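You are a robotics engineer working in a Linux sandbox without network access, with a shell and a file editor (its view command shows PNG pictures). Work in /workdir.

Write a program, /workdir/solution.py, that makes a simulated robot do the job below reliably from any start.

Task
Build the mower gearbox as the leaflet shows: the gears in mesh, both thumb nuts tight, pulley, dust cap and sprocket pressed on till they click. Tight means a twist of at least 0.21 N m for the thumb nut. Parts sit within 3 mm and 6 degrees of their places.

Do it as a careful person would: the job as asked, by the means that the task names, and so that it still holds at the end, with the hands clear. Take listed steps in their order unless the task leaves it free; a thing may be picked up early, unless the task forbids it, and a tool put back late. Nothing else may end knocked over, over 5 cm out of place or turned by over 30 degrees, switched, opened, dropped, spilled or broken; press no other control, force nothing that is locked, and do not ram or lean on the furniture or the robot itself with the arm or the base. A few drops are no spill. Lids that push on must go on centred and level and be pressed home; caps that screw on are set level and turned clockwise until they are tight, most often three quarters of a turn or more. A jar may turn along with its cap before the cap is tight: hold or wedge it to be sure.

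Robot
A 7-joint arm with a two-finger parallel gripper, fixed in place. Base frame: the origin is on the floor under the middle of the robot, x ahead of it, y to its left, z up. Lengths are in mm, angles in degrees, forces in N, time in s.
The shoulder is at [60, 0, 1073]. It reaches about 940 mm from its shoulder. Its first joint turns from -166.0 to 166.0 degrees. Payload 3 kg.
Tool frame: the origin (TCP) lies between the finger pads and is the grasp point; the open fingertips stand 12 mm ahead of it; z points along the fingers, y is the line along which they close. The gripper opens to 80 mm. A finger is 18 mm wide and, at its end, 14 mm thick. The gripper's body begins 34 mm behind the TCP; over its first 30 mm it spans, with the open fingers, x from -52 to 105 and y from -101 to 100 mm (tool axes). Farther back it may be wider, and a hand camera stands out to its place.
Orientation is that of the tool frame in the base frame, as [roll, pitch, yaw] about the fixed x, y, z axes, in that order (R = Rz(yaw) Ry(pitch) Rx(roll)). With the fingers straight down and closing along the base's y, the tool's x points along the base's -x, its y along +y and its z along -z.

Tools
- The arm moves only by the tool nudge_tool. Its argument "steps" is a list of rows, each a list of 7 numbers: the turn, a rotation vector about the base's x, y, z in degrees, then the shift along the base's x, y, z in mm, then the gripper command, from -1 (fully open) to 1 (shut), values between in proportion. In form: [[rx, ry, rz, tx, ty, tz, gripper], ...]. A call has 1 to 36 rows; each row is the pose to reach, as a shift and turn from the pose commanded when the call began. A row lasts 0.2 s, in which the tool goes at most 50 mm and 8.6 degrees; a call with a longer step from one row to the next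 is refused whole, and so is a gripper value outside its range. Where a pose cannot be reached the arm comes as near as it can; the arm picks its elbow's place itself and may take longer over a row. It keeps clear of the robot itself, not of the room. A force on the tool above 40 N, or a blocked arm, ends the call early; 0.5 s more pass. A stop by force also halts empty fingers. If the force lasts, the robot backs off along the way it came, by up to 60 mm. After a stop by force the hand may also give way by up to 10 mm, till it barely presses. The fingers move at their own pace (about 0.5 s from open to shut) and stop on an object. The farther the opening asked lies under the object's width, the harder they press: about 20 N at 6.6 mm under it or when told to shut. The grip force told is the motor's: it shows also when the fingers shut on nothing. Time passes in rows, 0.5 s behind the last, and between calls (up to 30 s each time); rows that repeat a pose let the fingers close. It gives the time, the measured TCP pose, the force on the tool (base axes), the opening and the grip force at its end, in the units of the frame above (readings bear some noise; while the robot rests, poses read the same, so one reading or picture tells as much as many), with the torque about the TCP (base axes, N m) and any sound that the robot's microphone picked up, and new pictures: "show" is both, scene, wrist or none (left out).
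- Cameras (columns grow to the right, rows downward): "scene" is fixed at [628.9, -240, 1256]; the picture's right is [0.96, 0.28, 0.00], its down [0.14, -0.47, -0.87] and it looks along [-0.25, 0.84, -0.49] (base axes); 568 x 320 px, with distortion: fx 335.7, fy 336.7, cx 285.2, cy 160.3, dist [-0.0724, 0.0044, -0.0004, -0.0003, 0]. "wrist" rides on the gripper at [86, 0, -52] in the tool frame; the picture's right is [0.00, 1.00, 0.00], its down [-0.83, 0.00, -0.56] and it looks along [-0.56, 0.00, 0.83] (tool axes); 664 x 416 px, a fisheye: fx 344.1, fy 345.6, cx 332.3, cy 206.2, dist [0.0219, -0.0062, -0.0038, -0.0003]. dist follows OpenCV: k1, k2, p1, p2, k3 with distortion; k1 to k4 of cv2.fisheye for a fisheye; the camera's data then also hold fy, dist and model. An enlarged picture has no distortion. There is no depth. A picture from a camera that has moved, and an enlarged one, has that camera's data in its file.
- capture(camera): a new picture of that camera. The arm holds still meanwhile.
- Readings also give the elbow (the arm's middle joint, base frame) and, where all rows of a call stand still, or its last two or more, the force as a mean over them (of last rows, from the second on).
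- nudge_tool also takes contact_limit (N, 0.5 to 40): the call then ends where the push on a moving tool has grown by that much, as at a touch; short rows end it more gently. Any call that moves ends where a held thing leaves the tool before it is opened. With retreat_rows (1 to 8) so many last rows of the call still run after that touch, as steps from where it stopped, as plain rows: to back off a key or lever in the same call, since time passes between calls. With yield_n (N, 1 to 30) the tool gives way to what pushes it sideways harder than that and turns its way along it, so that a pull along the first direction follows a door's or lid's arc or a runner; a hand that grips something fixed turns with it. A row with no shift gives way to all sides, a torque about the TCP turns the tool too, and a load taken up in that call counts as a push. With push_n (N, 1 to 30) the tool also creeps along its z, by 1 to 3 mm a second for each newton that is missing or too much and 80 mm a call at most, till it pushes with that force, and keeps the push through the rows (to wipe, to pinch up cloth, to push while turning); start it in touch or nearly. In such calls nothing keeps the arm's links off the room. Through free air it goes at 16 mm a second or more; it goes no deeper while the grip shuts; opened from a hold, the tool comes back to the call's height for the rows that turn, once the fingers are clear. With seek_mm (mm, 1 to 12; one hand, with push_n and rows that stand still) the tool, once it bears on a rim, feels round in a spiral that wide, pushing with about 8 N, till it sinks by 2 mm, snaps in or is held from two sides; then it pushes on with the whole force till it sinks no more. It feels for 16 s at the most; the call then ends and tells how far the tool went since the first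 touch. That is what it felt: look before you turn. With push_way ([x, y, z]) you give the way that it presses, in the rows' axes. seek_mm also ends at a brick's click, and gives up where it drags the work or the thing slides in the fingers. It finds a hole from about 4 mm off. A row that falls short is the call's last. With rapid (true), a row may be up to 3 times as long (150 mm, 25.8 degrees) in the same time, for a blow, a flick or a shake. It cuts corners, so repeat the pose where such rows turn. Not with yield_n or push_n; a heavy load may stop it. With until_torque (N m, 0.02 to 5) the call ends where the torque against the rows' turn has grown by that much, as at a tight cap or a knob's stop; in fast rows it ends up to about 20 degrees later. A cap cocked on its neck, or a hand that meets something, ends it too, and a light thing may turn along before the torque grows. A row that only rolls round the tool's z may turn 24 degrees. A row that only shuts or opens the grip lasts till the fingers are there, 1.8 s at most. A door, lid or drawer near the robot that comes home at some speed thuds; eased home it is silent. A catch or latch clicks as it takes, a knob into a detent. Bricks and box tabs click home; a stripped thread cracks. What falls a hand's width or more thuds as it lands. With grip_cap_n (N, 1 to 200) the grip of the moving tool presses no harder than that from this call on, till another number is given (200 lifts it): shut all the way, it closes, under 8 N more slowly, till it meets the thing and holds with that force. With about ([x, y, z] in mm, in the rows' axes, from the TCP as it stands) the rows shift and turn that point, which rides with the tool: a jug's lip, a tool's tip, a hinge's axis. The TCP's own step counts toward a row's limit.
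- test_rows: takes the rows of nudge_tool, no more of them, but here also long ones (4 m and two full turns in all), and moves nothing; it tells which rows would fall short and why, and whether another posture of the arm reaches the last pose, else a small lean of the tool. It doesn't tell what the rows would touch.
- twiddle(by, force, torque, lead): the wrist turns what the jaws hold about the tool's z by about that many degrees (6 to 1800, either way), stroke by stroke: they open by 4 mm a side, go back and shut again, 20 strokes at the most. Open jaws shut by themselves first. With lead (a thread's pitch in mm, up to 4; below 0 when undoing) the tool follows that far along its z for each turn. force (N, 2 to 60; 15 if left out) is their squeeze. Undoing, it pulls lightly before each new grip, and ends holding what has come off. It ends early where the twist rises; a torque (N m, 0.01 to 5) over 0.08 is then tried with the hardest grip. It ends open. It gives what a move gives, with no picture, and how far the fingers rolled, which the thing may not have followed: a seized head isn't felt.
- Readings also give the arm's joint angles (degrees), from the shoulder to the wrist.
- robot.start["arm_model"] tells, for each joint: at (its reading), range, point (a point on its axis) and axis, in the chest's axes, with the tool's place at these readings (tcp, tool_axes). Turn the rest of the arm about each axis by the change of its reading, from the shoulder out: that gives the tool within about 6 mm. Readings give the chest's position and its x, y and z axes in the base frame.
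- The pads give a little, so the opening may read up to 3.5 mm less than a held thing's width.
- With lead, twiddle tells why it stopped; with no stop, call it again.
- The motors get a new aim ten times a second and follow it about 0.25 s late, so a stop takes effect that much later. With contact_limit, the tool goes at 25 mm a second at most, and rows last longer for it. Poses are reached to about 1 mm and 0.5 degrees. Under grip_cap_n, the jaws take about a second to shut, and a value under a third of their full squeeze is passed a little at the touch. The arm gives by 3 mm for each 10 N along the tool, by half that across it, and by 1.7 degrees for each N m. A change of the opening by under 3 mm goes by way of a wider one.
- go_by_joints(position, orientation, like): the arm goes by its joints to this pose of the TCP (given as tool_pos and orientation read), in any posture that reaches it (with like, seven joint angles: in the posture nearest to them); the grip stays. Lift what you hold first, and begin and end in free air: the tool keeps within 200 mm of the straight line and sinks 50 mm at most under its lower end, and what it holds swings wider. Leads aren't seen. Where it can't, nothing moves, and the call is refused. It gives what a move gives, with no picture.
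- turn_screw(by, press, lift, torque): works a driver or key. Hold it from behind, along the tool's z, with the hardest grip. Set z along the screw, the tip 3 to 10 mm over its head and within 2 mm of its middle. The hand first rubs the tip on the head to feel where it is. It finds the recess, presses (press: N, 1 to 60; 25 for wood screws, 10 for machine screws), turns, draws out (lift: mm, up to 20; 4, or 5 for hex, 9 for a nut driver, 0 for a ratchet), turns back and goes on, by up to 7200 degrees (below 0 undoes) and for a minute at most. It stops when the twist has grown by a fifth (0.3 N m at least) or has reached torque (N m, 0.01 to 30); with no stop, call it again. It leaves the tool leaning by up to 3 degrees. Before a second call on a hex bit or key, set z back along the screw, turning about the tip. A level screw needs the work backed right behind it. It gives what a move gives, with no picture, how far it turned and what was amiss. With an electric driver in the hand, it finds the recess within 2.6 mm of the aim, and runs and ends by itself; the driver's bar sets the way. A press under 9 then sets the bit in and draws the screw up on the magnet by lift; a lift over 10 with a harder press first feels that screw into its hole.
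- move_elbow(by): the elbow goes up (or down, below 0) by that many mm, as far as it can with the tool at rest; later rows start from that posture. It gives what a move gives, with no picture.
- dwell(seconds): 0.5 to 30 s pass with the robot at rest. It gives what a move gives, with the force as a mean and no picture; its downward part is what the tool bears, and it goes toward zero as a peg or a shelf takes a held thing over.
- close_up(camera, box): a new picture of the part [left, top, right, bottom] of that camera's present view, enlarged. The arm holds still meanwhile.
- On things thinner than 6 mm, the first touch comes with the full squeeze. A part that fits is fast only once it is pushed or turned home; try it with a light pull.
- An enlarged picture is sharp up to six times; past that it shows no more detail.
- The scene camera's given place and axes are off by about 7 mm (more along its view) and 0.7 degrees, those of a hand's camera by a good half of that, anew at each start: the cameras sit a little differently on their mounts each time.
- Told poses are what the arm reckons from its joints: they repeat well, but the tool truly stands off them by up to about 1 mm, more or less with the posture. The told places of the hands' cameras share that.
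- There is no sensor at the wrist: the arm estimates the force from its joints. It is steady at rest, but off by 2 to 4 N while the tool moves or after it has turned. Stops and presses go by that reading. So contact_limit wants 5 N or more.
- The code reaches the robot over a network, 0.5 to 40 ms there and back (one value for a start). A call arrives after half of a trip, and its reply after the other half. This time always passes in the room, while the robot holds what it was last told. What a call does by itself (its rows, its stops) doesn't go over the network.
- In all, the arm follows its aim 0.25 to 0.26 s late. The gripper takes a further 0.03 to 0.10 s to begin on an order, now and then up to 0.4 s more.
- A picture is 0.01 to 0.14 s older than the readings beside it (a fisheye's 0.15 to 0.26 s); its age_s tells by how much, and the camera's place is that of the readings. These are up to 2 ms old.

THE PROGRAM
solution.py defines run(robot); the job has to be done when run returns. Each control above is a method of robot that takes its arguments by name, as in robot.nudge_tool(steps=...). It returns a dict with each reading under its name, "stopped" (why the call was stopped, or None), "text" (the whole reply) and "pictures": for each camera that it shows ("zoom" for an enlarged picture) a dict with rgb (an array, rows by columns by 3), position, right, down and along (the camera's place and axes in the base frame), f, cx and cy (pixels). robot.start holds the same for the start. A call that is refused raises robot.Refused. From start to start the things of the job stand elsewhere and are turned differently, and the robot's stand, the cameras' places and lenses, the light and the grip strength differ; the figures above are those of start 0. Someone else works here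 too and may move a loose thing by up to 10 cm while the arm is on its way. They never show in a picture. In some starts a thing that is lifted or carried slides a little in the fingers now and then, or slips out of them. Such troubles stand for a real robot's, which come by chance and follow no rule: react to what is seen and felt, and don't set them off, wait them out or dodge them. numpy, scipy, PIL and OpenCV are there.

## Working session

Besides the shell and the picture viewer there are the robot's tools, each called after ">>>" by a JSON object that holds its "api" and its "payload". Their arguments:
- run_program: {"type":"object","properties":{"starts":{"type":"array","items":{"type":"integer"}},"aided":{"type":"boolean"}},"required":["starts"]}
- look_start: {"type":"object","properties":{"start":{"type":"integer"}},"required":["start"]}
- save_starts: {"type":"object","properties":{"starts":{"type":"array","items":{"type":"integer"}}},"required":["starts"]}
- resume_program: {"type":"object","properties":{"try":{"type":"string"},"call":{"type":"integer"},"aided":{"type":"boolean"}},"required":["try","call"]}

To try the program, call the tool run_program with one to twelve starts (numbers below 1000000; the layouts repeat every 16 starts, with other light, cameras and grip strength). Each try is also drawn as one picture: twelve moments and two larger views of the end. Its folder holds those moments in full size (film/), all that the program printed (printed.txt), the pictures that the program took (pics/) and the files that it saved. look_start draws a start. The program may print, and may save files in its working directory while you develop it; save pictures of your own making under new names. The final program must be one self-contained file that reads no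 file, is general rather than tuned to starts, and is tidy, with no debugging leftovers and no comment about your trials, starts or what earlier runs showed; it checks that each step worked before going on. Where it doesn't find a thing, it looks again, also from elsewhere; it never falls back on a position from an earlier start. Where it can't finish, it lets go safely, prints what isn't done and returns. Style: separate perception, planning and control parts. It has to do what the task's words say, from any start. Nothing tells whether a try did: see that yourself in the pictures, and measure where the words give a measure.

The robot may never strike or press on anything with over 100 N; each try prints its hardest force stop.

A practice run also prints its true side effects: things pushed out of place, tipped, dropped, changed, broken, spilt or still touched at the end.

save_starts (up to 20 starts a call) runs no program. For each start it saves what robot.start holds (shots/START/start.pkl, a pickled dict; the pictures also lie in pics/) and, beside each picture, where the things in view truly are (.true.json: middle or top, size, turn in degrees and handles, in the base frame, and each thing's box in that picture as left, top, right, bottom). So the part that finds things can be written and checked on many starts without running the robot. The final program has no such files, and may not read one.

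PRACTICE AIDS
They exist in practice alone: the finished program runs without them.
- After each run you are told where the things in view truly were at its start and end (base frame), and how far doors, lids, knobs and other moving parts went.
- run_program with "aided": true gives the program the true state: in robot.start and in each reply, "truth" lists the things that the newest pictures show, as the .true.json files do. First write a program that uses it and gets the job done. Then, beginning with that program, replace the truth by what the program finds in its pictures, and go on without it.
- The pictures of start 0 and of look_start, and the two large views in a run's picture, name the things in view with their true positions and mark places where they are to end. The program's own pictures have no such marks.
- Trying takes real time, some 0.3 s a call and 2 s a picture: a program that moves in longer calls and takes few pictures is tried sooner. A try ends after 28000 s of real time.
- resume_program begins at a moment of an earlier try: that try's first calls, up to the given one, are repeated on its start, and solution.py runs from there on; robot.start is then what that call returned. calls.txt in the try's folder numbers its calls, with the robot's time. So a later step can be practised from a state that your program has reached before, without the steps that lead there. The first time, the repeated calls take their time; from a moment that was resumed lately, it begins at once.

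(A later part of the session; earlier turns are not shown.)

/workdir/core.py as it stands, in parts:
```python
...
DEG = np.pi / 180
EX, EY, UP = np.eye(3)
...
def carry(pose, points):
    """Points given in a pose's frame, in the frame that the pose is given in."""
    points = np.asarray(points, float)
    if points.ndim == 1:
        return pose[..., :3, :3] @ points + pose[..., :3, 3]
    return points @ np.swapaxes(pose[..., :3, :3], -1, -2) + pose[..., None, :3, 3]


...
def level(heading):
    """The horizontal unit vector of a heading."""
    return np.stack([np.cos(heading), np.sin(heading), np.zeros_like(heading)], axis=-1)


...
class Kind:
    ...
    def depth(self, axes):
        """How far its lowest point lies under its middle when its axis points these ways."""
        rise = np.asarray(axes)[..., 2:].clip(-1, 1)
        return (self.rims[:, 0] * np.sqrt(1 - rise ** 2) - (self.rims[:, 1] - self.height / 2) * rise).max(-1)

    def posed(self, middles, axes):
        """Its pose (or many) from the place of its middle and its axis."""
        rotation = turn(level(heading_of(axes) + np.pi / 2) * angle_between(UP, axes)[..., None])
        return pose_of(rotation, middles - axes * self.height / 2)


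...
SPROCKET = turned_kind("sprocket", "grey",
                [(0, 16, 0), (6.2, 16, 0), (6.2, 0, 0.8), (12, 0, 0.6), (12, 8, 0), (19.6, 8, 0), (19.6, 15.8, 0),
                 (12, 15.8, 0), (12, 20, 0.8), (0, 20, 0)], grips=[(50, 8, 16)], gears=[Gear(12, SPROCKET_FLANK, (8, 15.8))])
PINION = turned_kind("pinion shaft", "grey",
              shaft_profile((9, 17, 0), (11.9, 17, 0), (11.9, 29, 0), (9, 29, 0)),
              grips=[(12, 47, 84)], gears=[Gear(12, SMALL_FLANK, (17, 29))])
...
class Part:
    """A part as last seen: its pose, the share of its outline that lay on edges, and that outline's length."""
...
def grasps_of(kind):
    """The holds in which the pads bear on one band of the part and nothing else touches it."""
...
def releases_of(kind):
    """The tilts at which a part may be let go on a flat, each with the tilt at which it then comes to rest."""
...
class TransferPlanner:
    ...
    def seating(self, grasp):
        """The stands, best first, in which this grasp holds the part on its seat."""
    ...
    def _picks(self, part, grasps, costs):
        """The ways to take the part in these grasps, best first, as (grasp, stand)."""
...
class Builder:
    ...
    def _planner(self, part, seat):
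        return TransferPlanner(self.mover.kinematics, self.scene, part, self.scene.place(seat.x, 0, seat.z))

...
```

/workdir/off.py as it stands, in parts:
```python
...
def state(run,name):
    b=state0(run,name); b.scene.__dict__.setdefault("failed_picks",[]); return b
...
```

```bash
cd /workdir; for s in 100 96 12; do echo "--- $s"; sed -n '/===== thumb nut/,$p' runs/022_start$s/log.txt | grep -E "twiddl|probe|seated|=====|TROUB" | sed -E "s/\{'by': (-?[0-9]+), 'force': ([0-9]+), 'torque': ([0-9.]+).*lead': (np.float64\()?-?1.5\)?\}/\1 f\2 t\3/; s/F=\[[^]]*\]//; s/STOPPED=.*//; s/mean force: \[[^]]*\] \|//; s/fingers rolled/r/; s/the twist at the wrist rose to the torque asked for/ROSE/; s/^#[0-9]+ //; s/twiddl//" | grep -v probe | cut -c1-200; done; cat v/t30a.txt
```

```text
--- 100
===== thumb nut at -100 mm along the base, 72 mm over the board
TROUBLE the part is no longer where it was
408s  360 f15 t0.33 p=[-100.7    0.4   93.2]  w=42.0  r: 360.0 | strokes: 4 
seated [-0.32 -0.07  6.99] 0.3 0.86 301
482s  1080 f60 t0.33 p=[-101.3    1.7   92.9]  w=41.8  r: 1020.0 | strokes: 7 
555s  1080 f60 t0.33 p=[-101.3    1.6   91.1]  w=42.0  r: 779.0 | strokes: 7 
622s  1080 f60 t0.33 p=[-100.9    1.2   91.1]  w=41.8  r: 484.0 | strokes: 8 
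652s  300 f60 t0.33 p=[-100.6    0.9   91.2]  w=41.8  r: 300.0 | strokes: 4 
663s  -120 f60 t0.5 p=[-100.9    1.2   91.9]  w=41.8  r: -120.0 | strokes: 2 
705s  600 f60 t0.33 p=[-101.     1.4   91.5]  w=41.8  r: 363.0 | strokes: 6 | stopped: ROSE 
714s  200 f60 t0.45 p=[-101.3    0.7   91.2]  w=42.4  r: 200.0 | strokes: 2 
733s  200 f60 t0.6 p=[-100.9    1.7   91.5]  w=42.6  r: 200.0 | strokes: 3 
750s  200 f60 t0.8 p=[-101.6    1.7   91.7]  w=42.8  r: 200.0 | strokes: 2 
seated [-0.26 -0.01 -0.4 ] 0.8 0.81 305
822s  1080 f60 t0.33 p=[-100.8    1.4   91.1]  w=42.0  r: 519.0 | strokes: 7 
843s  300 f60 t0.33 p=[-101.2    1.2   91.6]  w=42.0  r: 300.0 | strokes: 3 
854s  -120 f60 t0.5 p=[-100.4    1.3   91.9]  w=42.2  r: -120.0 | strokes: 2 
913s  600 f60 t0.33 p=[-101.4    1.2   91.1]  w=41.8  r: 567.0 | strokes: 7 
922s  200 f60 t0.45 p=[-102.     0.7   91.2]  w=42.4  r: 200.0 | strokes: 2 
939s  200 f60 t0.6 p=[-102.4    0.    90.3]  w=42.4  r: 200.0 | strokes: 2 
966s  200 f60 t0.8 p=[-102.2    1.8   90.4]  w=42.9  r: 200.0 | strokes: 3 
seated [-0.11  0.06  0.34] 0.3 0.88 302
1045s  1080 f60 t0.33 p=[-100.9    2.5   91.7]  w=42.0  r: 431.0 | strokes: 8 | stopped: ROSE 
1065s  300 f60 t0.33 p=[-100.3    2.1   92.4]  w=42.0  r: 300.0 | strokes: 3 
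1076s  -120 f60 t0.5 p=[-100.9    2.6   93.2]  w=42.0  r: -120.0 | strokes: 2 
1124s  600 f60 t0.33 p=[-100.     3.1   92.1]  w=42.0  r: 600.0 | strokes: 6 
1134s  200 f60 t0.45 p=[-100.7    2.3   92.1]  w=42.2  r: 200.0 | strokes: 2 
1151s  200 f60 t0.6 p=[-100.4    2.    91.7]  w=42.6  r: 200.0 | strokes: 2 
1178s  200 f60 t0.8 p=[-101.7    2.7   92.3]  w=42.9  r: 200.0 | strokes: 3 
seated [0.11 0.79 0.51] 0.6 0.88 305
===== thumb nut at +100 mm along the base, 72 mm over the board
1255s  360 f15 t0.33 p=[99.4  2.2 95.2]  w=42.0  r: 360.0 | strokes: 4 
seated [-0.15  1.16  6.97] 0.3 0.84 303
1329s  1080 f60 t0.33 p=[99.5  2.  93.9]  w=41.8  r: 1030.0 | strokes: 7 
1395s  1080 f60 t0.33 p=[101.    0.5  92.9]  w=41.4  r: 900.0 | strokes: 6 
1462s  1080 f60 t0.33 p=[100.    2.   92.3]  w=42.6  r: 721.0 | strokes: 6 
1502s  300 f60 t0.33 p=[100.7   1.7  91.6]  w=42.6  r: 300.0 | strokes: 4 
1512s  -120 f60 t0.5 p=[100.3   1.2  92.1]  w=42.6  r: -120.0 | strokes: 2 
1559s  600 f60 t0.33 p=[100.4  -0.   91.2]  w=42.6  r: 600.0 | strokes: 6 
1578s  200 f60 t0.45 p=[100.1  -0.2  91.3]  w=42.8  r: 200.0 | strokes: 3 
1597s  200 f60 t0.6 p=[100.4  -0.4  91.4]  w=42.4  r: 200.0 | strokes: 3 
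1614s  200 f60 t0.8 p=[99.4 -0.  91. ]  w=42.6  r: 200.0 | strokes: 2 
seated [ 0.35 -0.73  0.2 ] 0.4 0.87 302
1695s  1080 f60 t0.33 p=[101.4   0.5  93.8]  w=42.4  r: 1030.0 | strokes: 7 
1723s  300 f60 t0.33 p=[100.4   0.8  94.1]  w=42.2  r: 300.0 | strokes: 3 
1735s  -120 f60 t0.5 p=[100.9   0.5  94.5]  w=42.2  r: -120.0 | strokes: 2 
1781s  600 f60 t0.33 p=[100.3   1.   94.8]  w=42.2  r: 600.0 | strokes: 5 
1800s  200 f60 t0.45 p=[100.2   0.7  94.7]  w=42.8  r: 200.0 | strokes: 3 
1819s  200 f60 t0.6 p=[100.4   0.8  95.1]  w=41.4  r: 200.0 | strokes: 3 
1837s  200 f60 t0.8 p=[100.4   0.7  94.7]  w=43.1  r: 200.0 | strokes: 2 
seated [ 0.49 -0.83  0.34] 0.4 0.88 308
1860s  1080 f60 t0.33 p=[99.9 -0.  90.9]  w=42.2  r: 37.0 | strokes: 2 | stopped: ROSE 
1900s  300 f60 t0.33 p=[100.9   1.   91.2]  w=42.8  r: 300.0 | strokes: 6 
1912s  -120 f60 t0.5 p=[100.2   0.7  92.2]  w=41.8  r: -120.0 | strokes: 2 
1956s  600 f60 t0.33 p=[99.   0.4 91. ]  w=41.8  r: 600.0 | strokes: 6 
1975s  200 f60 t0.45 p=[98.7  0.9 90.9]  w=41.4  r: 200.0 | strokes: 2 
2002s  200 f60 t0.6 p=[100.1   1.2  91.3]  w=42.4  r: 200.0 | strokes: 3 
2020s  200 f60 t0.8 p=[100.1   1.8  91. ]  w=42.8  r: 200.0 | strokes: 3 
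seated [ 0.58  0.11 -0.37] 0.6 0.82 303
--- 96
===== thumb nut at -100 mm along the base, 72 mm over the board
326s  360 f15 t0.33 p=[-100.6    0.5   95.6]  w=42.8  r: 360.0 | strokes: 4 
seated [-0.52 -0.56  7.11] 0.4 0.85 300
399s  1080 f60 t0.33 p=[-100.7    1.5   93.2]  w=41.8  r: 1020.0 | strokes: 7 
458s  1080 f60 t0.33 p=[-100.9    1.9   90.9]  w=41.8  r: 646.0 | strokes: 6 | stopped: ROSE 
485s  300 f60 t0.33 p=[-101.9    2.3   91. ]  w=41.8  r: 179.0 | strokes: 4 | stopped: ROSE 
496s  -120 f60 t0.5 p=[-100.9    0.3   91.4]  w=41.8  r: -120.0 | strokes: 2 
511s  600 f60 t0.33 p=[-101.6    1.1   90.9]  w=41.8  r: 114.0 | strokes: 3 | stopped: ROSE 
520s  200 f60 t0.45 p=[-102.3    0.5   89.7]  w=41.4  r: 200.0 | strokes: 2 
539s  200 f60 t0.6 p=[-103.2    1.1   90.8]  w=42.5  r: 200.0 | strokes: 2 
566s  200 f60 t0.8 p=[-102.     1.2   91.2]  w=42.8  r: 200.0 | strokes: 3 
seated [-0.3  -0.69  0.3 ] 0.3 0.87 302
===== thumb nut at +100 mm along the base, 72 mm over the board
691s  360 f15 t0.33 p=[100.    0.6  95.9]  w=41.8  r: 360.0 | strokes: 4 
seated [-0.31  1.14  5.92] 1.2 0.79 300
764s  1080 f60 t0.33 p=[99.8  1.8 92.8]  w=41.8  r: 1030.0 | strokes: 7 
826s  1080 f60 t0.33 p=[100.4   1.8  91.7]  w=41.8  r: 701.0 | strokes: 6 
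838s  1080 f60 t0.33 p=[100.    1.4  91.9]  w=41.8  r: 2.0 | strokes: 2 | stopped: ROSE 
870s  300 f60 t0.33 p=[100.7   1.   91.9]  w=41.8  r: 60.0 | strokes: 4 | stopped: ROSE 
881s  -120 f60 t0.5 p=[100.1   1.8  92.7]  w=41.8  r: -120.0 | strokes: 2 
910s  600 f60 t0.33 p=[100.7   0.4  92.3]  w=41.8  r: 200.0 | strokes: 5 | stopped: ROSE 
919s  200 f60 t0.45 p=[100.1  -0.4  92. ]  w=42.1  r: 200.0 | strokes: 2 
938s  200 f60 t0.6 p=[99.5  0.4 92. ]  w=42.5  r: 200.0 | strokes: 2 
964s  200 f60 t0.8 p=[100.9   0.1  91.9]  w=42.8  r: 200.0 | strokes: 3 
seated [ 0.59 -0.69  0.03] 0.4 0.84 301
--- 12
===== thumb nut at -100 mm along the base, 72 mm over the board
296s  360 f15 t0.33 p=[-101.3   -1.5   95.9]  w=41.8  r: 360.0 | strokes: 4 
seated [-0.31 -0.54  6.78] 0.4 0.86 302
370s  1080 f60 t0.33 p=[-100.6   -0.5   91.4]  w=41.8  r: 1030.0 | strokes: 7 
443s  1080 f60 t0.33 p=[-100.8    0.1   88.6]  w=41.8  r: 856.0 | strokes: 7 
514s  1080 f60 t0.33 p=[-99.6  -1.   92.4]  w=42.2  r: 1000.0 | strokes: 7 
542s  300 f60 t0.33 p=[-101.8    0.2   91.6]  w=42.2  r: 300.0 | strokes: 3 
553s  -120 f60 t0.5 p=[-103.6   -0.6   92.2]  w=42.2  r: -120.0 | strokes: 2 
600s  600 f60 t0.33 p=[-101.5   -1.7   92.1]  w=42.2  r: 600.0 | strokes: 5 
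619s  200 f60 t0.45 p=[-102.2   -0.7   91.2]  w=42.9  r: 200.0 | strokes: 3 
638s  200 f60 t0.6 p=[-102.8   -1.8   91.5]  w=41.4  r: 200.0 | strokes: 3 
656s  200 f60 t0.8 p=[-102.1   -0.9   91.2]  w=43.3  r: 200.0 | strokes: 2 
seated [-0.55  0.27 -0.49] 0.8 0.85 308
726s  1080 f60 t0.33 p=[-102.5   -0.5   90.9]  w=41.4  r: 850.0 | strokes: 6 
755s  300 f60 t0.33 p=[-101.6   -1.4   90.6]  w=42.5  r: 300.0 | strokes: 3 
766s  -120 f60 t0.5 p=[-101.1   -1.6   91.1]  w=42.2  r: -120.0 | strokes: 2 
822s  600 f60 t0.33 p=[-102.1   -0.6   91.3]  w=42.2  r: 600.0 | strokes: 6 
841s  200 f60 t0.45 p=[-102.5   -2.6   90.8]  w=42.2  r: 200.0 | strokes: 3 
860s  200 f60 t0.6 p=[-101.5   -2.4   91.2]  w=41.4  r: 200.0 | strokes: 3 
877s  200 f60 t0.8 p=[-102.    -2.5   90.7]  w=43.3  r: 200.0 | strokes: 2 
seated [-0.6   0.38 -0.25] 0.8 0.84 305
900s  1080 f60 t0.33 p=[-100.6   -0.2   90.2]  w=42.2  r: 36.0 | strokes: 2 | stopped: ROSE 
931s  300 f60 t0.33 p=[-100.7   -0.4   91.3]  w=41.8  r: 300.0 | strokes: 4 
942s  -120 f60 t0.5 p=[-101.3    0.8   92. ]  w=41.8  r: -120.0 | strokes: 2 
976s  600 f60 t0.33 p=[-102.1    0.9   91.6]  w=41.8  r: 600.0 | strokes: 4 
993s  200 f60 t0.45 p=[-101.9   -0.2   91.9]  w=42.2  r: 200.0 | strokes: 2 
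1019s  200 f60 t0.6 p=[-101.8   -0.    91.8]  w=42.5  r: 200.0 | strokes: 3 
1037s  200 f60 t0.8 p=[-101.8   -0.2   91.1]  w=42.9  r: 200.0 | strokes: 3 
seated [-0.26  0.25  0.81] 0.6 0.87 302
===== thumb nut at +100 mm along the base, 72 mm over the board
1114s  360 f15 t0.33 p=[98.4 -2.  94.2]  w=41.8  r: 360.0 | strokes: 4 
seated [-0.59 -0.51  7.12] 0.4 0.87 300
1186s  1080 f60 t0.33 p=[99.2 -1.6 93.6]  w=41.8  r: 1030.0 | strokes: 7 
1260s  1080 f60 t0.33 p=[99.5 -1.9 91.2]  w=41.8  r: 845.0 | strokes: 7 
1342s  1080 f60 t0.33 p=[100.   -1.5  91.1]  w=41.8  r: 725.0 | strokes: 10 
1363s  300 f60 t0.33 p=[99.1 -1.7 91.5]  w=41.8  r: 300.0 | strokes: 3 
1375s  -120 f60 t0.5 p=[99.4 -1.5 91.7]  w=41.8  r: -120.0 | strokes: 2 
1434s  600 f60 t0.33 p=[99.3 -1.7 91.2]  w=41.8  r: 539.0 | strokes: 7 
1444s  200 f60 t0.45 p=[100.6  -1.9  91.1]  w=41.4  r: 200.0 | strokes: 2 
1461s  200 f60 t0.6 p=[100.8  -1.1  91.2]  w=42.5  r: 200.0 | strokes: 2 
1488s  200 f60 t0.8 p=[98.6 -2.  91.4]  w=42.9  r: 200.0 | strokes: 3 
seated [-0.08 -0.34 -0.58] 0.8 0.82 305
1549s  1080 f60 t0.33 p=[99.6 -1.7 90.2]  w=43.3  r: 411.0 | strokes: 7 | stopped: ROSE 
1559s  300 f60 t0.33 p=[98.6 -2.7 89.9]  w=42.2  r: 300.0 | strokes: 2 
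1570s  -120 f60 t0.5 p=[99.8 -3.9 89.8]  w=42.2  r: -120.0 | strokes: 2 
1629s  600 f60 t0.33 p=[99.4 -2.4 90. ]  w=42.2  r: 600.0 | strokes: 7 
1637s  200 f60 t0.45 p=[100.   -2.   90.4]  w=42.2  r: 200.0 | strokes: 2 
1656s  200 f60 t0.6 p=[98.8 -2.6 91.1]  w=42.5  r: 200.0 | strokes: 2 
1673s  200 f60 t0.8 p=[97.6 -2.4 90.6]  w=42.9  r: 200.0 | strokes: 2 
seated [ 0.13 -0.72  0.85] 0.4 0.94 302
pinion  101 [262. -86.] 559 NONE 17s
pinion  101 [-237. -139.] 614 NONE 6s
double  33 [-176.  -58.] 649 L0g1.2 13s
double  33 [221. -11.] 624 L0g1.2 8s
double  90 [ 230. -165.] 474 L85g1.3 t33 L10g1.3 23s
double  90 [-228.   -2.] 723 L65g1.3 t33 L10g1.3 22s
double  116 [ 153. -170.] 460 L95g1.8 t33 L10g1.3 26s
double  116 [294.  -4.] 645 L85g1.3 t33 L10g1.3 21s
large g 50 [ 397. -146.] 550 L0g1.6 13s
large g 50 [69. 71.] 703 L35g1.1 7s
large g 90 [-312. -161.] 646 L-65g1.1 t50 L0g1.0 27s
large g 90 [-149. -121.] 581 L85g1.1 t50 L25g1.1 24s
large g 123 [215. -43.] 592 L-85g1.6 t50 L25g1.1 36s
large g 123 [273. -93.] 554 L90g1.3 t50 L25g1.1 21s
pillar 90 [199. -73.] 560 L65g1.9 t0 L0g0.7 14s
pillar 90 [ 399. -139.] 558 L60g2.1 t0 L0g0.7 12s
bush 68 [-298. -154.] 641 L-20g1.9 t0 L0g2.7 7s
bush 68 [289.  32.] 680 L45g1.9 t0 L0g2.7 6s
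bush 90 [-170.   51.] 744 L90g1.9 t68 L45g1.8 t0 L0g2.7 13s
bush 90 [219. -42.] 593 L65g1.7 t0 L0g2.7 6s
bush 180 [-277.  -49.] 710 L-125g2.6 t90 L-80g1.7 t68 L50g1.8 t0 L0g2.7 32s
bush 180 [ 174. -134.] 497 L-125g2.6 t90 L-40g1.7 t0 L0g2.7 25s
thumb n 54 [-306. -104.] 684 L-20g1.1 t0 L0g0.7 12s
thumb n 54 [ -91. -228.] 459 L-25g1.6 t0 L0g0.7 15s
thumb n 90 [ 308. -119.] 539 L-40g1.2 t0 L0g0.7 12s
thumb n 90 [-294.  -94.] 684 L60g1.2 t0 L0g0.7 12s
thumb n 180 [300. -82.] 572 L-130g2.0 t90 L-40g1.2 t0 L0g0.7 25s
thumb n 180 [341.  -8.] 655 L-130g1.7 t90 L-40g1.2 t0 L0g0.7 27s
pulley 90 [-309.  -65.] 717 L60g1.4 t0 L0g0.8 14s
pulley 90 [-381. -211.] 662 L-45g1.0 t0 L0g0.8 15s
pulley 180 [-178.  -34.] 671 L150g1.8 t90 L55g1.5 t0 L0g0.8 22s
pulley 180 [-183.  -25.] 682 L150g1.8 t90 L55g1.5 t0 L0g0.8 24s
dust ca 90 [-186. -132.] 591 L65g2.0 t0 L0g0.6 8s
dust ca 90 [ 197. -189.] 445 L60g1.6 t0 L0g0.6 8s
dust ca 180 [ 265. -170.] 478 L-130g1.5 t90 L60g1.6 t0 L0g0.6 19s
dust ca 180 [-243. -146.] 611 L-130g1.5 t90 L60g1.6 t0 L0g0.6 20s
sprocke 90 [ 18. -60.] 580 L55g1.8 t0 L0g1.2 12s
sprocke 90 [-229.   49.] 769 L-90g1.2 t90 L-35g1.7 t0 L0g1.2 25s
sprocke 180 [330. -47.] 615 NONE 9s
sprocke 180 [153.  69.] 698 NONE 8s
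```

```bash
cd /workdir && export OMP_NUM_THREADS=1 OPENBLAS_NUM_THREADS=1
cat > t31.py <<'E'
from off import *
b=state('021_start98','done3'); S=b.scene; seat=b.to_do[0]; kind=PINION
print(kind.weight_z,[(round(a/DEG),int(r/DEG+.5)) for a,r in releases_of(kind)],[(round(a/DEG),int(r/DEG+.5)) for a,r in releases_of(SPROCKET)])
S.loose.remove([p for p in S.loose if p.kind is kind][0])
for hd in (0,90,180,270):
    t=101*DEG; axis=level(np.array(hd*DEG))*np.sin(t)+UP*np.cos(t)
    p=Part(kind,kind.posed(carry(S.bench,(262,-86,kind.depth(axis))),axis)); S.loose.append(p)
    pl=b._planner(p,seat); G=[g for g in grasps_of(kind) if abs(g.lean)<=70*DEG]
    picks=pl._picks(p,G,[abs(g.lean)/DEG/15 for g in G])
    print(hd,len(picks),[(round(g.lean/DEG),round(s.cost,1),len(pl.seating(g))) for g,s in picks[:30:2]],flush=True)
    S.loose.remove(p)
E
timeout 400 python3 t31.py
```

```text
30.775743188433463 [(90, 101), (95, 101), (100, 101), (105, 101), (110, 101), (115, 101), (175, 180), (180, 180)] [(0, 0), (5, 0), (10, 0), (15, 0), (85, 90), (165, 180), (170, 180), (175, 180), (180, 180)]
0 20 [(-55, np.float64(6.4), 15), (-65, np.float64(6.7), 0), (-50, np.float64(6.9), 30), (-55, np.float64(7.6), 15), (-65, np.float64(7.9), 0), (-50, np.float64(8.1), 30), (-60, np.float64(10.2), 12), (-55, np.float64(10.4), 13), (-70, np.float64(10.7), 0), (-65, np.float64(11.0), 0)]
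90 18 [(-60, np.float64(6.8), 12), (-70, np.float64(7.0), 0), (-50, np.float64(7.3), 30), (-65, np.float64(8.1), 0), (-55, np.float64(8.3), 15), (-65, np.float64(10.5), 0), (-55, np.float64(10.5), 13), (-55, np.float64(10.6), 13), (-70, np.float64(10.7), 0)]
180 19 [(70, np.float64(7.4), 0), (-65, np.float64(7.9), 0), (-60, np.float64(8.3), 12), (70, np.float64(8.6), 0), (-65, np.float64(9.1), 0), (-60, np.float64(9.5), 12), (-55, np.float64(11.2), 13), (-65, np.float64(11.3), 0), (70, np.float64(12.6), 0), (70, np.float64(13.4), 0)]
270 10 [(-70, np.float64(7.5), 0), (-70, np.float64(8.7), 0), (-65, np.float64(9.5), 0), (-70, np.float64(11.2), 0), (-70, np.float64(11.4), 0)]
```

```bash
cd /workdir && wc -l src/*
```

```text
    98 src/a_math.py
   348 src/b_models.py
   121 src/c1_views.py
   185 src/c2_edges.py
   116 src/c3_parts.py
   148 src/c4_survey.py
    64 src/c5_scene.py
    77 src/d0_order.py
    56 src/d1_kin.py
   115 src/d2_paths.py
   259 src/d3_grasps.py
    85 src/e1_arm.py
    78 src/e2_mover.py
   135 src/e3_scout.py
    88 src/e4_handler.py
   155 src/e5_fitter.py
   122 src/f_builder.py
  2250 total
```

```bash
cd /workdir && cat src/e5_fitter.py
```

```text
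class Fitter:
    """Puts the part in the hand on its seat, and makes it fast there."""

    HOME = 4.0          # a part that is this near its seat drops the rest of the way
    TIGHT = 0.33        # N m
    NUT_HOME = 1.2      # a nut that is seen this near its seat bears on the bridge
    NUT_GRIP = 18.0     # the height over a nut's foot at which it is turned

    def __init__(self, handler, scout):
        self.handler, self.scout = handler, scout
        self.mover, self.arm, self.scene = handler.mover, handler.arm, handler.scene

    def place(self, seat, stand):
        """Puts the held part on its mate and lets it go; gives the part as it should stand then."""
        for spiral in (3, 4, 6):
            goal = self._line_up(seat, stand)
            self.arm.clicked = False
            if self._insert(seat, goal, spiral):
                break
            self.handler.rise(seat.entry + 12 - seat.z - self._gap(goal))
            self.handler.check_hold()
        else:
            raise Trouble("the part does not go on")
        part = replace(self.mover.held, pose=self.arm.pose @ self.mover.held.pose)
        if seat.kind is NUT:
            self.arm.twiddle(360, 15, self.TIGHT)
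        self.handler.let_go(max(stand.opening, self.arm.opening), 45)
        return part

    def _line_up(self, seat, stand):
        """Holds the part over its mate and looks at both; gives the tool's pose with the part on its seat."""
        arm, scene, kind = self.arm, self.scene, seat.kind
        self.handler.go(shifted(stand.pose, UP * (seat.entry - seat.z + 12 + 0.8 * min(kind.radius, 25))), stand.angles)
        view = self.mover.snap(carry(arm.pose, self.mover.held.pose[:3, 3]), min(kind.height + 35, 80) if kind.round else 200)
        self.handler.check_hold()
        held = find_held(view, self.mover.held, arm.pose)
        log('held',held.middle-self.mover.held.middle,held.axis-self.mover.held.axis,round(held.support,2),round(held.length))
        if held.support < 0.22:
            raise Trouble("the part's place in the fingers is not clear")
        turned_by = angle_between(arm.pose[:3, :3] @ held.axis, UP)
        self.mover.held = held
        if turned_by > (4 if kind is NUT else 25) * DEG:
            raise Trouble("the part has turned in the fingers")
        blockers = [*replace(held, pose=arm.pose @ held.pose).solids, *scene.blockers()]
        offset = find_mate(view, *seat.mate(scene), blockers) if kind.round else np.zeros(3)
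        log('mate',scene.bench[:3,:3].T@offset)
        goal = seating_pose(scene, seat, arm.pose, held)
        if not Terrain(scene).room(shifted(goal, self.HOME * UP)[None], hand_points(round(arm.width) + 6), 1)[0]:
            raise Trouble("the hand has no room at the seat with this hold")
        return shifted(goal, offset)

    def _gap(self, goal):
        return (self.arm.pose - goal)[2, 3]

    def _insert(self, seat, goal, spiral):
        """Pushes the part onto its mate, feeling for the way where it bears on a rim; True where it went on."""
        arm, depth = self.arm, seat.entry - seat.z
        arm.move(shifted(goal, UP * (depth + 12)), shifted(goal, UP * (depth + 3)), stride=5, rest=1)
        arm.press(8, rest=int(depth / 1.5) + 6)
        log('gap',self._gap(goal).round(1))
        if seat.kind is NUT:
            return not arm.press(8, rest=10, seek_mm=spiral) and self._gap(goal) < depth + 1.5
        enough = depth - 3 if seat.kind in PRESS_ONS else self.HOME
        for _ in range(3):
            self.handler.check_hold()
            gap = self._gap(goal)
            if gap < enough:
                break
            if seat.kind in SHAFTS and gap < depth - 1.5:
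                self._wiggle(carry(arm.pose, self.mover.held.pose[:3, 3]))
            elif gap < depth - 3:
                arm.press(10, rest=int(gap / 1.5) + 6)
            if self._gap(goal) > enough:
                arm.press(10, rest=15, seek_mm=spiral)
            log('gap',self._gap(goal).round(1))
            if self._gap(goal) > gap - 1.5:
                break
        if self._gap(goal) >= enough:
            return False
        for force in (14, 20) if seat.kind in PRESS_ONS else ():
            if not arm.clicked:
                arm.press(force, rest=12)
        return True

    def _wiggle(self, foot):
        """Turns a shaft to and fro under a light push, so that its teeth find the gaps of the next gear."""
        angles = np.r_[np.arange(1, 9), np.arange(7, -9, -1), np.arange(-7, 1)] * 1.2 * DEG
        self.arm.press(6, *(turned(self.arm.aim, angle * UP, foot) for angle in angles))

    def secure(self, seat, part):
        """Sees that a part that was let go on its mate is home and fast, and notes it as fitted."""
        part = self._inspect(seat, part)
        if seat.kind is NUT:
            part = self._tighten(seat, part)
        elif seat.kind in PRESS_ONS and not self.arm.clicked:
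            part = self._press_home(seat, part)
        if seat.gap_of(self.scene, part) > SEATED:
            self.scene.loose.append(part)
            raise Trouble("the part is not home")
        pose = self.scene.place(seat.x, 0, seat.z)
        spin = heading_of(part.pose[:3, 0]) - heading_of(pose[:3, 0]) if part.kind.gears else 0
        self.scene.fitted.append(replace(part, pose=pose @ pose_of(turn(spin * UP))))

    def _inspect(self, seat, part):
        """The part as it stands on its mate, from where the hand is and, in doubt, from two more sides."""
        scene, kind = self.scene, seat.kind
        views, seen = [self.mover.snap(part.middle, kind.size + 25)], None
        for more in (False, True):
            views += self.scout.near_views(part.middle, kind.size + 25) if more else []
            seen = find_on_mate(views, part, scene.place(seat.x, 0, seat.z), seat.entry - seat.z, scene.blockers())
            gap = seat.gap_of(scene, seen)
            log('seated',carry(inverse(scene.bench),seen.pose[:3,3])-(seat.x,0,seat.z),round(seen.tilt/DEG,1),round(seen.support,2),round(seen.length))
            if seen.plausible and gap < (np.inf if more or kind is NUT else SEATED):
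                return seen
        self.handler.lost = kind, part.middle
        raise Trouble("the part did not stay on its seat")

    def _stand_over(self, seat, part, height, width):
        """Takes the hand over a seat with the fingers down and this far apart; gives its pose at a height there."""
        planner = TransferPlanner(self.mover.kinematics, self.scene, part, self.scene.place(seat.x, 0, seat.z))
        stand = planner.reach_down(height, width)
        if stand is None:
            raise Trouble("the hand has no room at the seat")
        self.handler.go(shifted(stand.pose, 55 * UP), stand.angles)
        self.arm.move(opening=width, rest=2)
        return stand.pose

    def _tighten(self, seat, nut):
        """Screws a nut that stands on its stud down till it is tight."""
        for _ in range(6):
            gap = seat.gap_of(self.scene, nut)
            pose = self._stand_over(seat, nut, self.NUT_GRIP, 2 * NUT.radius + 12)
            self.arm.move(shifted(pose, UP * max(gap, 0)), stride=10, contact_limit=self.handler.TOUCH)
            tight = any(self.arm.twiddle(1080, 60, self.TIGHT) for _ in range(1 + int(max(gap, 0) / 2.5)))
            PROBE(self)
            self.handler.rise(45)
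            nut = self._inspect(seat, nut)
            if tight and seat.gap_of(self.scene, nut) < self.NUT_HOME:
                return nut
        self.scene.loose.append(nut)
        raise Trouble("the nut does not come tight")

    def _press_home(self, seat, part):
        """Presses a part down its shaft with the shut fingertips till it clicks."""
        arm = self.arm
        pose = self._stand_over(seat, part, part.kind.height + FINGER_REACH + 2, 0)
        arm.move(shifted(pose, UP * (max(seat.gap_of(self.scene, part), 0) + 4)), stride=10, contact_limit=self.handler.TOUCH)
        for force in (12, 22, 30):
            if not arm.clicked:
                arm.press(force, rest=15)
        self.handler.rise(55)
        arm.move(opening=FULL_OPENING, rest=2)
        return self._inspect(seat, part)
```

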